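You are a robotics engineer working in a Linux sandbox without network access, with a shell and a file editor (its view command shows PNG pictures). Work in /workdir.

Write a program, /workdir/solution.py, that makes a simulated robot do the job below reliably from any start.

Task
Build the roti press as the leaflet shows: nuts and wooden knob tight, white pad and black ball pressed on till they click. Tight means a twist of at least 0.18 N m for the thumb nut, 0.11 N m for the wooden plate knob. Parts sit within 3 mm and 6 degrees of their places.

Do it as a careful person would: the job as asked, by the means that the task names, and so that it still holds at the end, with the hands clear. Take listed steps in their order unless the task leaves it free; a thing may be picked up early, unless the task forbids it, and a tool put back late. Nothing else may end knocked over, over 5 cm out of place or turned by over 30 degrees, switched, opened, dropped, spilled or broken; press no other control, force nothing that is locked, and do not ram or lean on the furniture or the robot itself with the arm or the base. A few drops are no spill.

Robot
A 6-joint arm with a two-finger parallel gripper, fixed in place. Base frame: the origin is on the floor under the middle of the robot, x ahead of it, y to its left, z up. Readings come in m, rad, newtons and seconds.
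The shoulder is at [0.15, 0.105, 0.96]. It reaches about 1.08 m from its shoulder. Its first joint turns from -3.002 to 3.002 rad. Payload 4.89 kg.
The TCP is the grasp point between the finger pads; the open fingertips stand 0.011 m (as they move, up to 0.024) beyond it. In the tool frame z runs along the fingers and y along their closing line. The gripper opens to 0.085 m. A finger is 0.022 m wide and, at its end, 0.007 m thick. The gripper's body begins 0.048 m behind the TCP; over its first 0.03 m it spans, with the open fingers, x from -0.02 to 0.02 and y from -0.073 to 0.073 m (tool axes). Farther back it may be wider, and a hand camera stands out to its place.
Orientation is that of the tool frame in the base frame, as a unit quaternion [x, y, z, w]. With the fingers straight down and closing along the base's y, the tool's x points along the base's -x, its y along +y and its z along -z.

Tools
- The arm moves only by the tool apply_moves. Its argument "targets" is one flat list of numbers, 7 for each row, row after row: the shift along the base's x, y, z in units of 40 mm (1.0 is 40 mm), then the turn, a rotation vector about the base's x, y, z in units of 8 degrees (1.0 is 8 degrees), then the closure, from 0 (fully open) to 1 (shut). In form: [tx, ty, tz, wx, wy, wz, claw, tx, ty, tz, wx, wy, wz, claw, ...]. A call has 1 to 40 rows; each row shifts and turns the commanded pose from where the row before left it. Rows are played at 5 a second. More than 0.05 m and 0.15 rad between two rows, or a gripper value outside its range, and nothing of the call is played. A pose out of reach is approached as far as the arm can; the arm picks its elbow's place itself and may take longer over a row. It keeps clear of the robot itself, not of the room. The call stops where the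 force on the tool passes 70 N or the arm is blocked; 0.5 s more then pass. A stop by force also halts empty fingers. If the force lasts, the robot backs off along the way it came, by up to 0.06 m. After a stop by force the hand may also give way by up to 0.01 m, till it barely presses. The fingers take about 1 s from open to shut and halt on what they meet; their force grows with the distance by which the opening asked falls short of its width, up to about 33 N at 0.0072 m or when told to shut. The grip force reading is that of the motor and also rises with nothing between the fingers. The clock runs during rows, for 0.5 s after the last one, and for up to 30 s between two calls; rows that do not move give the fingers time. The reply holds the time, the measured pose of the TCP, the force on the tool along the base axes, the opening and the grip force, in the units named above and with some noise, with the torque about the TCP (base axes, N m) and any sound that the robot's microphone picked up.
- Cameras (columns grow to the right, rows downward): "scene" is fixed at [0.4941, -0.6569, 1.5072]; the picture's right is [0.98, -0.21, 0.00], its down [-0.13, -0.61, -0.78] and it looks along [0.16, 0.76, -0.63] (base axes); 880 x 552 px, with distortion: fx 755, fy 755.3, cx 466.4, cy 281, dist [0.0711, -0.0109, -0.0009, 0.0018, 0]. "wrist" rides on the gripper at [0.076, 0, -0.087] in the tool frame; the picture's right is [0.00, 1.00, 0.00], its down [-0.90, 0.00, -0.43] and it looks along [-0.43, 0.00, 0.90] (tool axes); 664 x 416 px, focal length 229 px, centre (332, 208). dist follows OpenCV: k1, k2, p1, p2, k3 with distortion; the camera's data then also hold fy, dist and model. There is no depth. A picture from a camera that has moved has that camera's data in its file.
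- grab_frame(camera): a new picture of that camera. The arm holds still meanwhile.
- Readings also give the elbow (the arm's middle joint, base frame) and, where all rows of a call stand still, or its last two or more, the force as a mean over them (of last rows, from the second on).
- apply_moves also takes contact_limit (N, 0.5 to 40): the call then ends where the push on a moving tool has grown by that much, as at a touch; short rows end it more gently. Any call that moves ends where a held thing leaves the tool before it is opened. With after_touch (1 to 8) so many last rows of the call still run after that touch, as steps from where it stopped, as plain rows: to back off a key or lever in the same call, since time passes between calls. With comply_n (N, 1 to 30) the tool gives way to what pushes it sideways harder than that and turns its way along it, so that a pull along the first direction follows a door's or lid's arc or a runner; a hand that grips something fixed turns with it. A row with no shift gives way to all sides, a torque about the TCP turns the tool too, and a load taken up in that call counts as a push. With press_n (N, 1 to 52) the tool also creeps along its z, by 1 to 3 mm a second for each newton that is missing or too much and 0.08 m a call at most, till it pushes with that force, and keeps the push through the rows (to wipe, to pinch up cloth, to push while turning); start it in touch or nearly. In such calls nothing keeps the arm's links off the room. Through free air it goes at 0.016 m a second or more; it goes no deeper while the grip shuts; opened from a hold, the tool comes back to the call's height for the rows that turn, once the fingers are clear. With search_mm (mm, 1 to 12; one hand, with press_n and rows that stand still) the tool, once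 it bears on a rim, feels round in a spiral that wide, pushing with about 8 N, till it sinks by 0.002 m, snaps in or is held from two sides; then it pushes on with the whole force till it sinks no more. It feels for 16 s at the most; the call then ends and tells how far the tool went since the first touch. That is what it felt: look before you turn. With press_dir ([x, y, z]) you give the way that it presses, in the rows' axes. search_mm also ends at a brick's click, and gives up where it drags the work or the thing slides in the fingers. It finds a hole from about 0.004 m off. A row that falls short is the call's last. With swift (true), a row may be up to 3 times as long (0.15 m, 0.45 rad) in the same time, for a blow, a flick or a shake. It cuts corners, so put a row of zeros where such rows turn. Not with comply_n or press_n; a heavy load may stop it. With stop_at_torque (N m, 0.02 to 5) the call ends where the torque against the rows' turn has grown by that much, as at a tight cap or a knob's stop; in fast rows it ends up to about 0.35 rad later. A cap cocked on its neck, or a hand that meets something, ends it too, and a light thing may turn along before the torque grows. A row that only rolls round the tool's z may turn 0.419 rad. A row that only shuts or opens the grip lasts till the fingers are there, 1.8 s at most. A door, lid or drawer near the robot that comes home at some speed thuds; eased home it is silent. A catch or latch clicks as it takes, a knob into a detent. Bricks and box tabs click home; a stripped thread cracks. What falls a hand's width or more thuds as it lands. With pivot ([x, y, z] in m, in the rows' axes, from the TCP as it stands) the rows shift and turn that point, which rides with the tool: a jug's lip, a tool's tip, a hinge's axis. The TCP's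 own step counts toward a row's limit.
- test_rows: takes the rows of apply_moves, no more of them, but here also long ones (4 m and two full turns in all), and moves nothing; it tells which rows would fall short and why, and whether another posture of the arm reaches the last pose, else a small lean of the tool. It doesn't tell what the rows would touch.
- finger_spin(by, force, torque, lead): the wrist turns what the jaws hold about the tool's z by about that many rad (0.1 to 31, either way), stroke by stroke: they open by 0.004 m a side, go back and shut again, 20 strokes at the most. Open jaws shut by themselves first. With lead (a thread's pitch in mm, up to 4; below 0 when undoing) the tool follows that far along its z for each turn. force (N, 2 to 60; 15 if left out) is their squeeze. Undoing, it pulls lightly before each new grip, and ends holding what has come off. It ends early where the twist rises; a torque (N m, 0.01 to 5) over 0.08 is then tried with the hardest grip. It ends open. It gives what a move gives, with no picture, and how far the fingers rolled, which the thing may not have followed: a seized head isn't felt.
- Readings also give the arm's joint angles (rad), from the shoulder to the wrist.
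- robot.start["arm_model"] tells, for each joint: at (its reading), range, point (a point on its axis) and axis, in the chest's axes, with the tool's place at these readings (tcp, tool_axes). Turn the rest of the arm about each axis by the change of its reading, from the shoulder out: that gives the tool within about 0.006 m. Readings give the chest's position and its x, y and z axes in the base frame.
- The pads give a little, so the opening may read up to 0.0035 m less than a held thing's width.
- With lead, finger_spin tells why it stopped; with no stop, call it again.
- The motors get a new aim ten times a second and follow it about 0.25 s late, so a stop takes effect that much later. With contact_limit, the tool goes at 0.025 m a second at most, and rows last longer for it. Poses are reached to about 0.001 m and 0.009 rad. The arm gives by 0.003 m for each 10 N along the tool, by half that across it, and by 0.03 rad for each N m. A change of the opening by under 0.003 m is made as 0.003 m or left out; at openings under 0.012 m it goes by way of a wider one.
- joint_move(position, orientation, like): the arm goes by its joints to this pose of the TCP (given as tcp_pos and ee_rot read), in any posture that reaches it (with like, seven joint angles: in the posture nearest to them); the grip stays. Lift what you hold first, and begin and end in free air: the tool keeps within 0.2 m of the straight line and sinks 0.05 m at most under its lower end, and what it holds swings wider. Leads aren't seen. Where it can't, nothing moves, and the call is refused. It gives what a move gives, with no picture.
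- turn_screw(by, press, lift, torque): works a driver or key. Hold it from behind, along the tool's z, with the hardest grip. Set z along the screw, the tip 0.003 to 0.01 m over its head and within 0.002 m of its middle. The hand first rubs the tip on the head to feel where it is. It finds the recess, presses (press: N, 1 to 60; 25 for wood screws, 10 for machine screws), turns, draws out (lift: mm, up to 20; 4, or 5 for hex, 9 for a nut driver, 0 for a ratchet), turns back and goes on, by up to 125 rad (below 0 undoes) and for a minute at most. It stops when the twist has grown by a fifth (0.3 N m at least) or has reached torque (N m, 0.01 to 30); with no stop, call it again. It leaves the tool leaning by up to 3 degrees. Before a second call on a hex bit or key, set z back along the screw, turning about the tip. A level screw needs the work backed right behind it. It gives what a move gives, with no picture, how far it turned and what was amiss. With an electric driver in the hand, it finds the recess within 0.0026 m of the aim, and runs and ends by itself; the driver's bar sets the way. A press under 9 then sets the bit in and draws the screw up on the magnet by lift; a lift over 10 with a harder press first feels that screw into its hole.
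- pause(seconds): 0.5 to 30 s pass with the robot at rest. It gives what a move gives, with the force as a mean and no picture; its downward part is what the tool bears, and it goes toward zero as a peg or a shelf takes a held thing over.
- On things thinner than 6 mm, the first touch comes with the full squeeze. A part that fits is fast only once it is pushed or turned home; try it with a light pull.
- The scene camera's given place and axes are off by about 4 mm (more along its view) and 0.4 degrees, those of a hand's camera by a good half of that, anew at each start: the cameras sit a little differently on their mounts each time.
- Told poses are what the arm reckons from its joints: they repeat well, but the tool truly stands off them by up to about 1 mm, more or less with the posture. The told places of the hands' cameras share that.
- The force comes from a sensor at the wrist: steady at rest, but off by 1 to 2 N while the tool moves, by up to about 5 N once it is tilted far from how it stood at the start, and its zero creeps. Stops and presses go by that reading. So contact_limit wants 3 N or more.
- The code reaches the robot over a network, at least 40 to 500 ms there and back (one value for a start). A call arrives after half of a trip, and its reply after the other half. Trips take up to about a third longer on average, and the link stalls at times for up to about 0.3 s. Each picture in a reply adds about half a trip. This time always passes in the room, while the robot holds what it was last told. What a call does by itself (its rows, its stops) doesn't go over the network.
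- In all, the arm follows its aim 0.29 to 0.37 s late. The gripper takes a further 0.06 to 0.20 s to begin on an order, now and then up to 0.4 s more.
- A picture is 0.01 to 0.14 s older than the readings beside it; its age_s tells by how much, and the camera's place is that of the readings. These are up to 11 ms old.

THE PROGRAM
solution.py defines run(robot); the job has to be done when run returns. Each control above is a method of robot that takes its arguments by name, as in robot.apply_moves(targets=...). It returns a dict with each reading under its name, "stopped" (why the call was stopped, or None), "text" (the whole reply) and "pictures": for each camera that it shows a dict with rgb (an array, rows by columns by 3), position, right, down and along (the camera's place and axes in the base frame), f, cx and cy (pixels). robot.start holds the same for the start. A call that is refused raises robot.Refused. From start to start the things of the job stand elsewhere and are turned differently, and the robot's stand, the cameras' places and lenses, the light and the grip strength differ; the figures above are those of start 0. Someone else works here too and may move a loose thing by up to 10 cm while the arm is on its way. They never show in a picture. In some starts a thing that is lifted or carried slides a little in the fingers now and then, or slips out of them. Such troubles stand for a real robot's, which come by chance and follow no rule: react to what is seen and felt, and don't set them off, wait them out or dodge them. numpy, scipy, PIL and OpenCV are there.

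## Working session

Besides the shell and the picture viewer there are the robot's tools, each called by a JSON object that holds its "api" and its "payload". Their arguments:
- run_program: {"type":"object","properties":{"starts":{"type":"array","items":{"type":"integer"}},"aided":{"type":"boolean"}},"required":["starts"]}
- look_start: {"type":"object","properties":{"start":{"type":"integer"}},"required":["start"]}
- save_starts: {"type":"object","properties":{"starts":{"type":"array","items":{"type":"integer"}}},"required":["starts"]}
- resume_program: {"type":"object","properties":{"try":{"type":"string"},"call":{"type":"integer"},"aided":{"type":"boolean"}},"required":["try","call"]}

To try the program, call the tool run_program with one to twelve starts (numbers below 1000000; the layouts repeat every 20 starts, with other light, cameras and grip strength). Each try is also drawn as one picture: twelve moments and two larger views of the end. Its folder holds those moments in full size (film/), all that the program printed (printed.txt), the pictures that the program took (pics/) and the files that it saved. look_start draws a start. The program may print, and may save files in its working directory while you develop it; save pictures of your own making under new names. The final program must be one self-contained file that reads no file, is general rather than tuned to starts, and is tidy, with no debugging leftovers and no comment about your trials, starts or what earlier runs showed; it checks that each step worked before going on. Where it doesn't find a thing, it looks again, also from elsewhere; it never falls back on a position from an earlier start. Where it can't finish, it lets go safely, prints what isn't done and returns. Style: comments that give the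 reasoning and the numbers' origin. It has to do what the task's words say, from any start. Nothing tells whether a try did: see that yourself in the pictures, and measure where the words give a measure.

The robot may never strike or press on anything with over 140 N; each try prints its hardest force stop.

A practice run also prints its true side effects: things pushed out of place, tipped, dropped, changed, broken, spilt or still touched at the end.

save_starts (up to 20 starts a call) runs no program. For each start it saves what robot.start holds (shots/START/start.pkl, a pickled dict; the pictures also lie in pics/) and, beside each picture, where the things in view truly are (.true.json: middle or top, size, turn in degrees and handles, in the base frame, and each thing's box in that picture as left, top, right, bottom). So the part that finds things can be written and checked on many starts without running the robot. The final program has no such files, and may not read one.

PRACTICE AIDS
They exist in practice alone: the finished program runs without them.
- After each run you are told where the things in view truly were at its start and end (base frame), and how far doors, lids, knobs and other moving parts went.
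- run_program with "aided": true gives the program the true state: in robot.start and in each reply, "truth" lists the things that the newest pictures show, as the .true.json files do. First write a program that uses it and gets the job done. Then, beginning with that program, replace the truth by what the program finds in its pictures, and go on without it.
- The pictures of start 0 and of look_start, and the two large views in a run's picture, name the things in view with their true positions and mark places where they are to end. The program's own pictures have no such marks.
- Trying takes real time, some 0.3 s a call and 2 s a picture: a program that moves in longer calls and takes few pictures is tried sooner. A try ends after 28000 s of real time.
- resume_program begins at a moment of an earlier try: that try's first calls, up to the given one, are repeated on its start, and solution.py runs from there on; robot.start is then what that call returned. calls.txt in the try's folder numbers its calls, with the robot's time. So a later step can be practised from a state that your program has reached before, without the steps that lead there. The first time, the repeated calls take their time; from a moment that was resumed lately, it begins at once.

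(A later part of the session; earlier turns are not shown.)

{"api": "run_program", "payload": {"starts": [77,78,79,80,81,82]}}

```text
start 77: the program ran to its end; ended at 890 s after 348 calls; force stops 0; side effects: none; picture: runs/027_start77/film.png
truly, at the start (base frame, m): roti press base middle [0.571, 0.345, 0.792], turned -40.0 degrees; upper press plate middle [0.233, 0.523, 0.757], turned -138.0 degrees; press lever middle [0.337, 0.483, 0.757], turned 42.0 degrees; low bearing block middle [0.756, 0.167, 0.754], turned -50.0 degrees; bearing cap middle [0.568, 0.127, 0.746], turned -111.0 degrees; low bearing block middle [0.809, 0.11, 0.754], turned -48.0 degrees; bearing cap middle [0.718, 0.026, 0.75], turned -46.0 degrees; tall bearing block middle [0.773, 0.212, 0.768], turned 147.0 degrees; bearing cap middle [0.48, 0.192, 0.746], turned -116.0 degrees; tall bearing block middle [0.957, 0.311, 0.764], turned -36.0 degrees; bearing cap middle [0.764, 0.068, 0.75], turned -50.0 degrees; thumb nut middle [0.771, -0.032, 0.751], turned 133.0 degrees; thumb nut middle [0.817, 0.011, 0.751], turned 133.0 degrees; thumb nut middle [0.862, 0.053, 0.751], turned 133.0 degrees; thumb nut middle [1.015, 0.179, 0.747], turned 61.0 degrees; pressure pad middle [0.62, 0.041, 0.754], turned 133.0 degrees
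truly, at the end (base frame, m): roti press base middle [0.571, 0.344, 0.792], turned -40.0 degrees; upper press plate middle [0.554, 0.357, 0.797], turned -40.0 degrees; press lever middle [0.337, 0.483, 0.757], turned 42.0 degrees; low bearing block middle [0.518, 0.454, 0.782], turned -39.0 degrees; bearing cap middle [0.454, 0.376, 0.799], turned -40.0 degrees; low bearing block middle [0.454, 0.375, 0.782], turned -39.0 degrees; bearing cap middle [0.718, 0.026, 0.75], turned -46.0 degrees; tall bearing block middle [0.688, 0.313, 0.796], turned 140.0 degrees; bearing cap middle [0.518, 0.453, 0.799], turned -40.0 degrees; tall bearing block middle [0.659, 0.29, 0.782], turned -40.0 degrees; bearing cap middle [0.764, 0.068, 0.75], turned -50.0 degrees; thumb nut middle [0.506, 0.463, 0.813], turned 53.0 degrees; thumb nut middle [0.442, 0.386, 0.813], turned 12.0 degrees; thumb nut middle [0.862, 0.053, 0.751], turned 133.0 degrees; thumb nut middle [1.015, 0.179, 0.747], turned 61.0 degrees; pressure pad middle [0.57, 0.344, 0.802], turned 94.0 degrees
trying again: something lies on the spot
trying again: the tall block slipped out of the fingers
trying again: the tall block cannot be grasped
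trying again: the tall block cannot be grasped
stopped: the tall block cannot be grasped
not fitted: tall block, lever, cap, cap, thumb nut, thumb nut, black ball

start 78: the program ran to its end; ended at 1342 s after 471 calls; force stops 0; side effects: none; picture: runs/027_start78/film.png
truly, at the start (base frame, m): roti press base middle [0.625, 0.186, 0.792], turned -36.0 degrees; upper press plate middle [0.304, 0.387, 0.757], turned -131.0 degrees; press lever middle [0.412, 0.359, 0.757], turned 49.0 degrees; low bearing block middle [0.822, 0.034, 0.754], turned -48.0 degrees; bearing cap middle [0.734, -0.054, 0.75], turned -42.0 degrees; low bearing block middle [0.877, -0.021, 0.754], turned -46.0 degrees; bearing cap middle [0.789, -0.109, 0.75], turned -44.0 degrees; tall bearing block middle [0.865, 0.078, 0.768], turned -44.0 degrees; bearing cap middle [0.778, -0.01, 0.75], turned -46.0 degrees; tall bearing block middle [1.0, 0.143, 0.764], turned -136.0 degrees; bearing cap middle [0.833, -0.065, 0.75], turned -48.0 degrees; thumb nut middle [0.844, -0.164, 0.751], turned 135.0 degrees; thumb nut middle [0.888, -0.12, 0.751], turned 135.0 degrees; thumb nut middle [0.932, -0.076, 0.751], turned 135.0 degrees; thumb nut middle [0.976, -0.033, 0.751], turned 135.0 degrees; pressure pad middle [0.69, -0.098, 0.754], turned 135.0 degrees
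truly, at the end (base frame, m): roti press base middle [0.625, 0.186, 0.792], turned -36.0 degrees; upper press plate middle [0.607, 0.198, 0.797], turned -35.0 degrees; press lever middle [0.618, 0.192, 0.826], turned -36.0 degrees; low bearing block middle [0.564, 0.291, 0.782], turned -35.0 degrees; bearing cap middle [0.565, 0.291, 0.799], turned -36.0 degrees; bearing cap middle [0.744, 0.162, 0.827], turned -36.0 degrees; tall bearing block middle [0.743, 0.162, 0.796], turned -35.0 degrees; tall bearing block middle [0.685, 0.081, 0.796], turned 144.0 degrees; bearing cap middle [0.685, 0.081, 0.827], turned -36.0 degrees; thumb nut middle [0.552, 0.3, 0.813], turned 13.0 degrees; thumb nut middle [0.756, 0.153, 0.841], turned 101.0 degrees; thumb nut middle [0.698, 0.072, 0.841], turned 39.0 degrees; pressure pad middle [0.625, 0.186, 0.802], turned 99.0 degrees; wooden plate knob middle [0.596, 0.145, 0.807], turned -165.0 degrees; lever ball middle [0.526, 0.258, 0.846], turned 129.0 degrees; leaflet middle [0.76, 0.431, 0.873], turned -41.0 degrees
trying again: the wooden knob has been moved

start 79: the program ran to its end; ended at 1275 s after 481 calls; force stops 0; side effects: none; picture: runs/027_start79/film.png
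truly, at the start (base frame, m): roti press base middle [0.483, 0.236, 0.792], turned -140.0 degrees; upper press plate middle [0.249, 0.419, 0.757], turned -134.0 degrees; press lever middle [0.356, 0.385, 0.757], turned 46.0 degrees; low bearing block middle [0.752, 0.114, 0.754], turned -39.0 degrees; bearing cap middle [0.552, 0.076, 0.746], turned 37.0 degrees; low bearing block middle [0.872, -0.004, 0.754], turned 10.0 degrees; bearing cap middle [0.718, -0.038, 0.75], turned -44.0 degrees; tall bearing block middle [0.797, 0.162, 0.768], turned -50.0 degrees; bearing cap middle [0.707, 0.061, 0.75], turned -46.0 degrees; tall bearing block middle [0.93, 0.209, 0.764], turned 32.0 degrees; bearing cap middle [0.762, 0.006, 0.75], turned -48.0 degrees; thumb nut middle [0.774, -0.093, 0.751], turned 135.0 degrees; thumb nut middle [0.817, -0.05, 0.751], turned 135.0 degrees; thumb nut middle [0.99, 0.091, 0.747], turned -71.0 degrees; thumb nut middle [0.905, 0.038, 0.751], turned 135.0 degrees; pressure pad middle [0.619, -0.027, 0.754], turned 135.0 degrees
truly, at the end (base frame, m): roti press base middle [0.483, 0.236, 0.792], turned -140.0 degrees; upper press plate middle [0.5, 0.25, 0.797], turned -140.0 degrees; press lever middle [0.49, 0.241, 0.826], turned -141.0 degrees; low bearing block middle [0.6, 0.268, 0.782], turned 41.0 degrees; bearing cap middle [0.599, 0.268, 0.799], turned 40.0 degrees; low bearing block middle [0.535, 0.345, 0.782], turned 41.0 degrees; bearing cap middle [0.43, 0.127, 0.827], turned -141.0 degrees; tall bearing block middle [0.431, 0.127, 0.796], turned 40.0 degrees; bearing cap middle [0.535, 0.345, 0.799], turned -140.0 degrees; thumb nut middle [0.612, 0.278, 0.813], turned 151.0 degrees; thumb nut middle [0.548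, 0.355, 0.813], turned 151.0 degrees; thumb nut middle [0.418, 0.117, 0.841], turned 119.0 degrees; pressure pad middle [0.483, 0.236, 0.802], turned 175.0 degrees; wooden plate knob middle [0.451, 0.274, 0.807], turned 87.0 degrees; lever ball middle [0.578, 0.313, 0.846], turned 145.0 degrees; leaflet middle [0.773, 0.422, 0.873], turned -48.0 degrees

start 80: the program ran to its end; ended at 1450 s after 520 calls; force stops 0; side effects: none; picture: runs/027_start80/film.png
truly, at the start (base frame, m): roti press base middle [0.597, 0.222, 0.792], turned 161.0 degrees; upper press plate middle [0.31, 0.46, 0.757], turned -136.0 degrees; press lever middle [0.416, 0.423, 0.757], turned 44.0 degrees; low bearing block middle [0.822, 0.105, 0.754], turned -48.0 degrees; bearing cap middle [0.734, 0.017, 0.75], turned -42.0 degrees; low bearing block middle [0.921, -0.008, 0.754], turned -171.0 degrees; bearing cap middle [0.789, -0.038, 0.75], turned -44.0 degrees; tall bearing block middle [1.0, 0.199, 0.764], turned -90.0 degrees; bearing cap middle [0.77, 0.083, 0.75], turned -29.0 degrees; tall bearing block middle [0.943, 0.044, 0.768], turned 136.0 degrees; bearing cap middle [0.833, 0.006, 0.75], turned -48.0 degrees; thumb nut middle [0.844, -0.093, 0.751], turned 135.0 degrees; thumb nut middle [0.888, -0.05, 0.751], turned 135.0 degrees; thumb nut middle [1.092, 0.104, 0.747], turned -165.0 degrees; thumb nut middle [0.984, 0.007, 0.751], turned 49.0 degrees; pressure pad middle [0.69, -0.027, 0.754], turned 135.0 degrees
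truly, at the end (base frame, m): roti press base middle [0.597, 0.222, 0.792], turned 161.0 degrees; upper press plate middle [0.617, 0.214, 0.797], turned 161.0 degrees; press lever middle [0.605, 0.22, 0.826], turned 161.0 degrees; low bearing block middle [0.685, 0.139, 0.782], turned -19.0 degrees; bearing cap middle [0.685, 0.139, 0.799], turned -19.0 degrees; low bearing block middle [0.718, 0.233, 0.782], turned 161.0 degrees; bearing cap middle [0.717, 0.234, 0.799], turned -18.0 degrees; tall bearing block middle [0.508, 0.305, 0.796], turned -19.0 degrees; bearing cap middle [0.509, 0.305, 0.827], turned -19.0 degrees; thumb nut middle [0.7, 0.134, 0.813], turned 92.0 degrees; thumb nut middle [0.732, 0.229, 0.813], turned 121.0 degrees; thumb nut middle [0.494, 0.31, 0.841], turned 148.0 degrees; pressure pad middle [0.597, 0.221, 0.802], turned 113.0 degrees; wooden plate knob middle [0.613, 0.269, 0.807], turned 146.0 degrees; lever ball middle [0.712, 0.184, 0.846], turned 117.0 degrees; leaflet middle [0.817, 0.452, 0.873], turned -48.0 degrees

start 81: the program ran to its end; ended at 1213 s after 469 calls; force stops 0; side effects: none; picture: runs/027_start81/film.png
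truly, at the start (base frame, m): roti press base middle [0.496, 0.226, 0.792], turned 35.0 degrees; upper press plate middle [0.205, 0.445, 0.757], turned -147.0 degrees; press lever middle [0.301, 0.389, 0.757], turned 33.0 degrees; low bearing block middle [0.701, 0.076, 0.754], turned -35.0 degrees; bearing cap middle [0.665, 0.001, 0.75], turned 35.0 degrees; low bearing block middle [0.924, 0.232, 0.75], turned -134.0 degrees; bearing cap middle [0.683, -0.074, 0.75], turned -44.0 degrees; tall bearing block middle [0.872, 0.104, 0.764], turned 50.0 degrees; bearing cap middle [0.515, 0.013, 0.746], turned 114.0 degrees; tall bearing block middle [0.813, 0.041, 0.768], turned -118.0 degrees; bearing cap middle [0.727, -0.03, 0.75], turned -48.0 degrees; thumb nut middle [0.738, -0.129, 0.751], turned 135.0 degrees; thumb nut middle [0.782, -0.085, 0.751], turned 135.0 degrees; thumb nut middle [0.843, -0.051, 0.751], turned -127.0 degrees; thumb nut middle [0.744, 0.027, 0.751], turned -86.0 degrees; pressure pad middle [0.584, -0.062, 0.754], turned 135.0 degrees
truly, at the end (base frame, m): roti press base middle [0.496, 0.226, 0.792], turned 35.0 degrees; upper press plate middle [0.479, 0.213, 0.797], turned 36.0 degrees; press lever middle [0.489, 0.221, 0.826], turned 35.0 degrees; low bearing block middle [0.377, 0.203, 0.782], turned 35.0 degrees; bearing cap middle [0.435, 0.121, 0.799], turned 35.0 degrees; low bearing block middle [0.435, 0.122, 0.782], turned 35.0 degrees; bearing cap middle [0.556, 0.33, 0.827], turned -145.0 degrees; tall bearing block middle [0.614, 0.248, 0.796], turned 35.0 degrees; bearing cap middle [0.377, 0.204, 0.799], turned 35.0 degrees; tall bearing block middle [0.556, 0.331, 0.796], turned -145.0 degrees; bearing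 cap middle [0.615, 0.248, 0.827], turned -145.0 degrees; thumb nut middle [0.422, 0.112, 0.813], turned 87.0 degrees; thumb nut middle [0.57, 0.34, 0.841], turned 146.0 degrees; thumb nut middle [0.627, 0.258, 0.841], turned -102.0 degrees; thumb nut middle [0.364, 0.194, 0.813], turned -76.0 degrees; pressure pad middle [0.496, 0.226, 0.802], turned 141.0 degrees

start 82: the program ran to its end; ended at 1236 s after 492 calls; force stops 0; side effects: none; picture: runs/027_start82/film.png
truly, at the start (base frame, m): roti press base middle [0.51, 0.147, 0.792], turned 60.0 degrees; upper press plate middle [0.266, 0.373, 0.757], turned -138.0 degrees; press lever middle [0.37, 0.333, 0.757], turned 42.0 degrees; low bearing block middle [0.74, 0.035, 0.754], turned 27.0 degrees; bearing cap middle [0.689, -0.017, 0.75], turned 30.0 degrees; low bearing block middle [0.806, -0.021, 0.754], turned -46.0 degrees; bearing cap middle [0.718, -0.109, 0.75], turned -44.0 degrees; tall bearing block middle [0.916, 0.108, 0.764], turned -113.0 degrees; bearing cap middle [0.588, -0.013, 0.746], turned 134.0 degrees; tall bearing block middle [0.873, 0.006, 0.768], turned -141.0 degrees; bearing cap middle [0.762, -0.065, 0.75], turned -48.0 degrees; thumb nut middle [0.774, -0.164, 0.751], turned 135.0 degrees; thumb nut middle [0.817, -0.12, 0.751], turned 135.0 degrees; thumb nut middle [0.914, -0.057, 0.751], turned 131.0 degrees; thumb nut middle [0.97, 0.013, 0.747], turned -90.0 degrees; pressure pad middle [0.619, -0.098, 0.754], turned 135.0 degrees
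truly, at the end (base frame, m): roti press base middle [0.51, 0.147, 0.792], turned 60.0 degrees; upper press plate middle [0.5, 0.128, 0.797], turned 60.0 degrees; press lever middle [0.506, 0.139, 0.826], turned 60.0 degrees; low bearing block middle [0.498, 0.027, 0.782], turned -119.0 degrees; bearing cap middle [0.497, 0.027, 0.799], turned -120.0 degrees; tall bearing block middle [0.609, 0.216, 0.796], turned -120.0 degrees; bearing cap middle [0.608, 0.216, 0.827], turned -120.0 degrees; tall bearing block middle [0.522, 0.267, 0.796], turned -120.0 degrees; bearing cap middle [0.522, 0.267, 0.827], turned -120.0 degrees; thumb nut middle [0.489, 0.013, 0.813], turned 165.0 degrees; thumb nut middle [0.53, 0.281, 0.841], turned 130.0 degrees; thumb nut middle [0.616, 0.231, 0.841], turned -117.0 degrees; pressure pad middle [0.51, 0.147, 0.802], turned 165.0 degrees; wooden plate knob middle [0.554, 0.121, 0.807], turned 165.0 degrees; lever ball middle [0.448, 0.042, 0.846], turned 167.0 degrees; leaflet middle [0.748, 0.374, 0.873], turned -46.0 degrees
trying again: the black ball is no longer where it was
```

```bash
cd /workdir; ls runs/027_start77 runs/027_start77/film; ls runs/027_start77/pics | tail -50 | tr '\n' ' '; tail -75 runs/027_start77/calls.txt | awk '{printf "%s:%s:%s ", $1,$2,substr($4,1,4)}'; cat runs/027_start77/pics/$(ls runs/027_start77/pics | grep json | tail -1)
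```

```text
runs/027_start77:
calls.txt
film
film.png
pics
printed.txt
solution.py

runs/027_start77/film:
00_0s.png
01_33s.png
02_93s.png
03_121s.png
04_151s.png
05_191s.png
06_263s.png
07_358s.png
08_451s.png
09_562s.png
10_741s.png
11_890s.png
336_wrist.json 336_wrist.png 339_wrist.json 339_wrist.png 342_wrist.json 342_wrist.png 348_wrist.json 348_wrist.png 350_wrist.json 350_wrist.png 352_wrist.json 352_wrist.png 355_wrist.json 355_wrist.png 357_wrist.json 357_wrist.png 359_wrist.json 359_wrist.png 362_wrist.json 362_wrist.png 364_wrist.json 364_wrist.png 366_wrist.json 366_wrist.png 368_wrist.json 368_wrist.png 370_wrist.json 370_wrist.png 372_wrist.json 372_wrist.png 374_wrist.json 374_wrist.png 376_wrist.json 376_wrist.png 379_wrist.json 379_wrist.png 381_wrist.json 381_wrist.png 383_wrist.json 383_wrist.png 385_wrist.json 385_wrist.png 387_wrist.json 387_wrist.png 389_wrist.json 389_wrist.png 391_wrist.json 391_wrist.png 394_wrist.json 394_wrist.png 274:695.8:appl 275:698.2:appl 276:699.8:appl 277:701.6:appl 278:705.9:appl 279:706.1:grab 280:708.1:appl 281:708.2:grab 282:710.7:appl 283:712.5:appl 284:712.6:grab 285:713.9:appl 286:715.9:appl 287:716.0:grab 288:718.1:appl 289:722.4:appl 290:723.6:appl 291:725.6:appl 292:725.8:grab 293:736.7:appl 294:736.8:grab 295:740.6:appl 296:740.7:grab 297:743.3:appl 298:745.1:appl 299:745.2:grab 300:746.5:appl 301:750.0:appl 302:752.6:appl 303:753.6:appl 304:756.6:appl 305:756.7:grab 306:758.8:appl 307:758.9:grab 308:761.1:appl 309:761.3:grab 310:764.2:appl 311:766.9:appl 312:767.0:grab 313:769.1:appl 314:769.2:grab 315:771.3:appl 316:771.4:grab 317:792.4:appl 318:792.5:grab 319:795.1:appl 320:795.2:grab 321:797.8:appl 322:797.9:grab 323:822.6:appl 324:822.7:grab 325:824.8:appl 326:825.0:grab 327:827.1:appl 328:827.3:grab 329:830.1:appl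 330:830.3:grab 331:832.8:appl 332:832.9:grab 333:835.5:appl 334:835.6:grab 335:854.2:appl 336:854.4:grab 337:856.5:appl 338:856.6:grab 339:858.7:appl 340:858.8:grab 341:861.7:appl 342:861.9:grab 343:864.4:appl 344:864.5:grab 345:867.0:appl 346:867.1:grab 347:890.0:appl 348:890.2:grab {"position": [0.57, 0.3423, 1.0408], "right": [-0.5561, 0.8311, 0.0055], "down": [0.7515, 0.5, 0.4305], "along": [0.3549, 0.2435, -0.9026], "f": 229.4, "cx": 332.0, "cy": 208.0, "age_s": 0.022}
```

View /workdir/runs/027_start77/film.png

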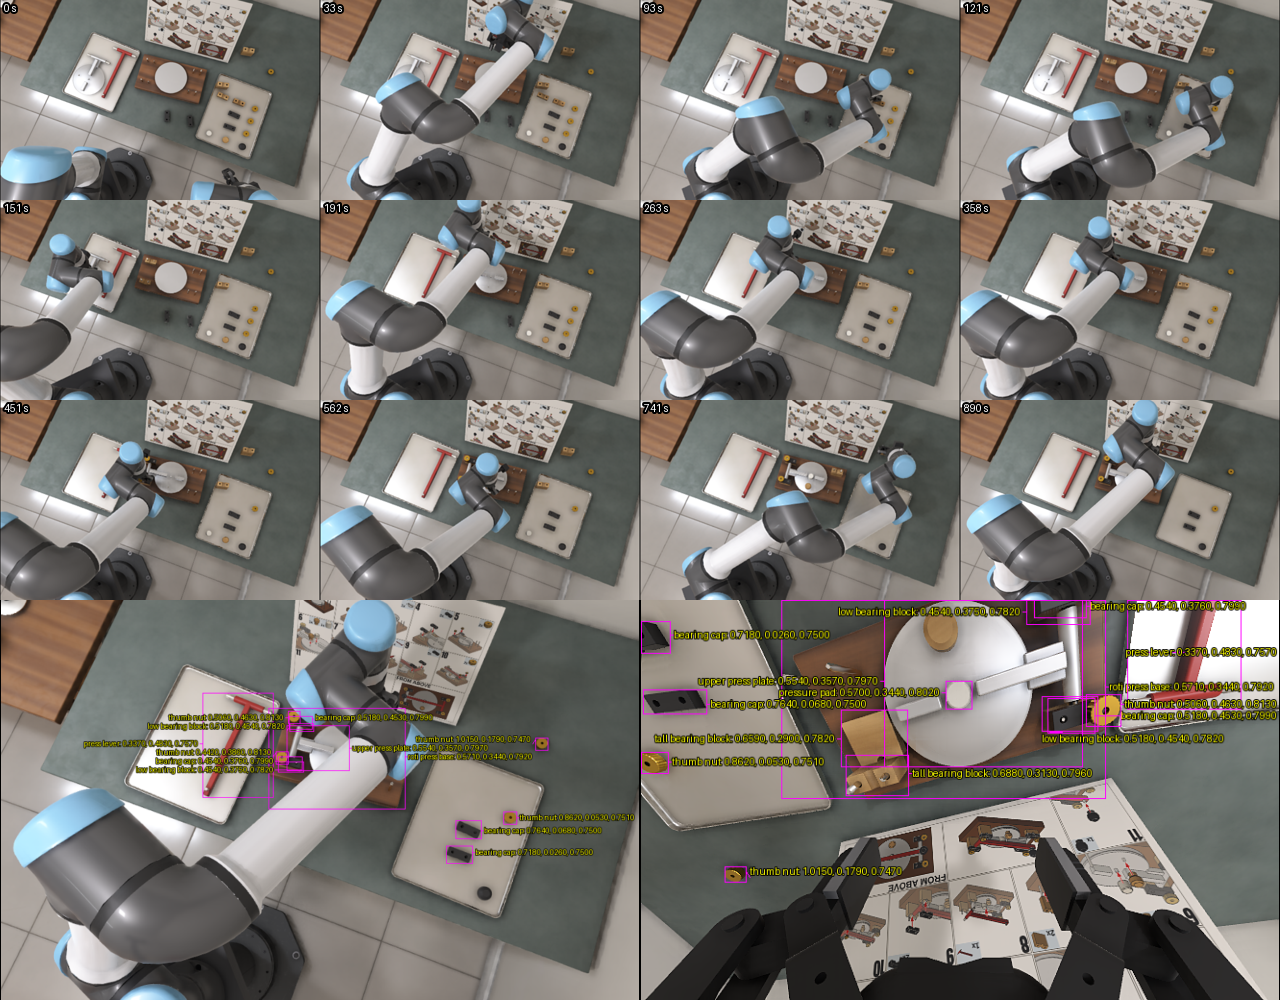

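```bash
cd /workdir; ls; ls runs | tail -20; cat runs/027_start77/printed.txt; sed -n 285,345p runs/027_start77/calls.txt | cut -c1-260
```

```text
dev
pics
runs
shots
solution.py
src
start0
v
022_start21
022_start9
023_start12
023_start3
023_start4
023_start7
024_start72
024_start74
024_start75
024_start83
024_start84
024_start87
025_start74
026_start74
027_start77
027_start78
027_start79
027_start80
027_start81
027_start82
trying again: something lies on the spot
trying again: the tall block slipped out of the fingers
trying again: the tall block cannot be grasped
trying again: the tall block cannot be grasped
stopped: the tall block cannot be grasped
not fitted: tall block, lever, cap, cap, thumb nut, thumb nut, black ball
285 713.9 s apply_moves
286 715.9 s apply_moves
287 716.0 s grab_frame
288 718.1 s apply_moves
289 722.4 s apply_moves
290 723.6 s apply_moves
291 725.6 s apply_moves
292 725.8 s grab_frame
293 736.7 s apply_moves
294 736.8 s grab_frame
295 740.6 s apply_moves
296 740.7 s grab_frame
297 743.3 s apply_moves
298 745.1 s apply_moves
299 745.2 s grab_frame
300 746.5 s apply_moves
301 750.0 s apply_moves
302 752.6 s apply_moves
303 753.6 s apply_moves
304 756.6 s apply_moves
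305 756.7 s grab_frame
306 758.8 s apply_moves
307 758.9 s grab_frame
308 761.1 s apply_moves
309 761.3 s grab_frame
310 764.2 s apply_moves
311 766.9 s apply_moves
312 767.0 s grab_frame
313 769.1 s apply_moves
314 769.2 s grab_frame
315 771.3 s apply_moves
316 771.4 s grab_frame
317 792.4 s apply_moves
318 792.5 s grab_frame
319 795.1 s apply_moves
320 795.2 s grab_frame
321 797.8 s apply_moves
322 797.9 s grab_frame
323 822.6 s apply_moves
324 822.7 s grab_frame
325 824.8 s apply_moves
326 825.0 s grab_frame
327 827.1 s apply_moves
328 827.3 s grab_frame
329 830.1 s apply_moves
330 830.3 s grab_frame
331 832.8 s apply_moves
332 832.9 s grab_frame
333 835.5 s apply_moves
334 835.6 s grab_frame
335 854.2 s apply_moves
336 854.4 s grab_frame
337 856.5 s apply_moves
338 856.6 s grab_frame
339 858.7 s apply_moves
340 858.8 s grab_frame
341 861.7 s apply_moves
342 861.9 s grab_frame
343 864.4 s apply_moves
344 864.5 s grab_frame
345 867.0 s apply_moves
```

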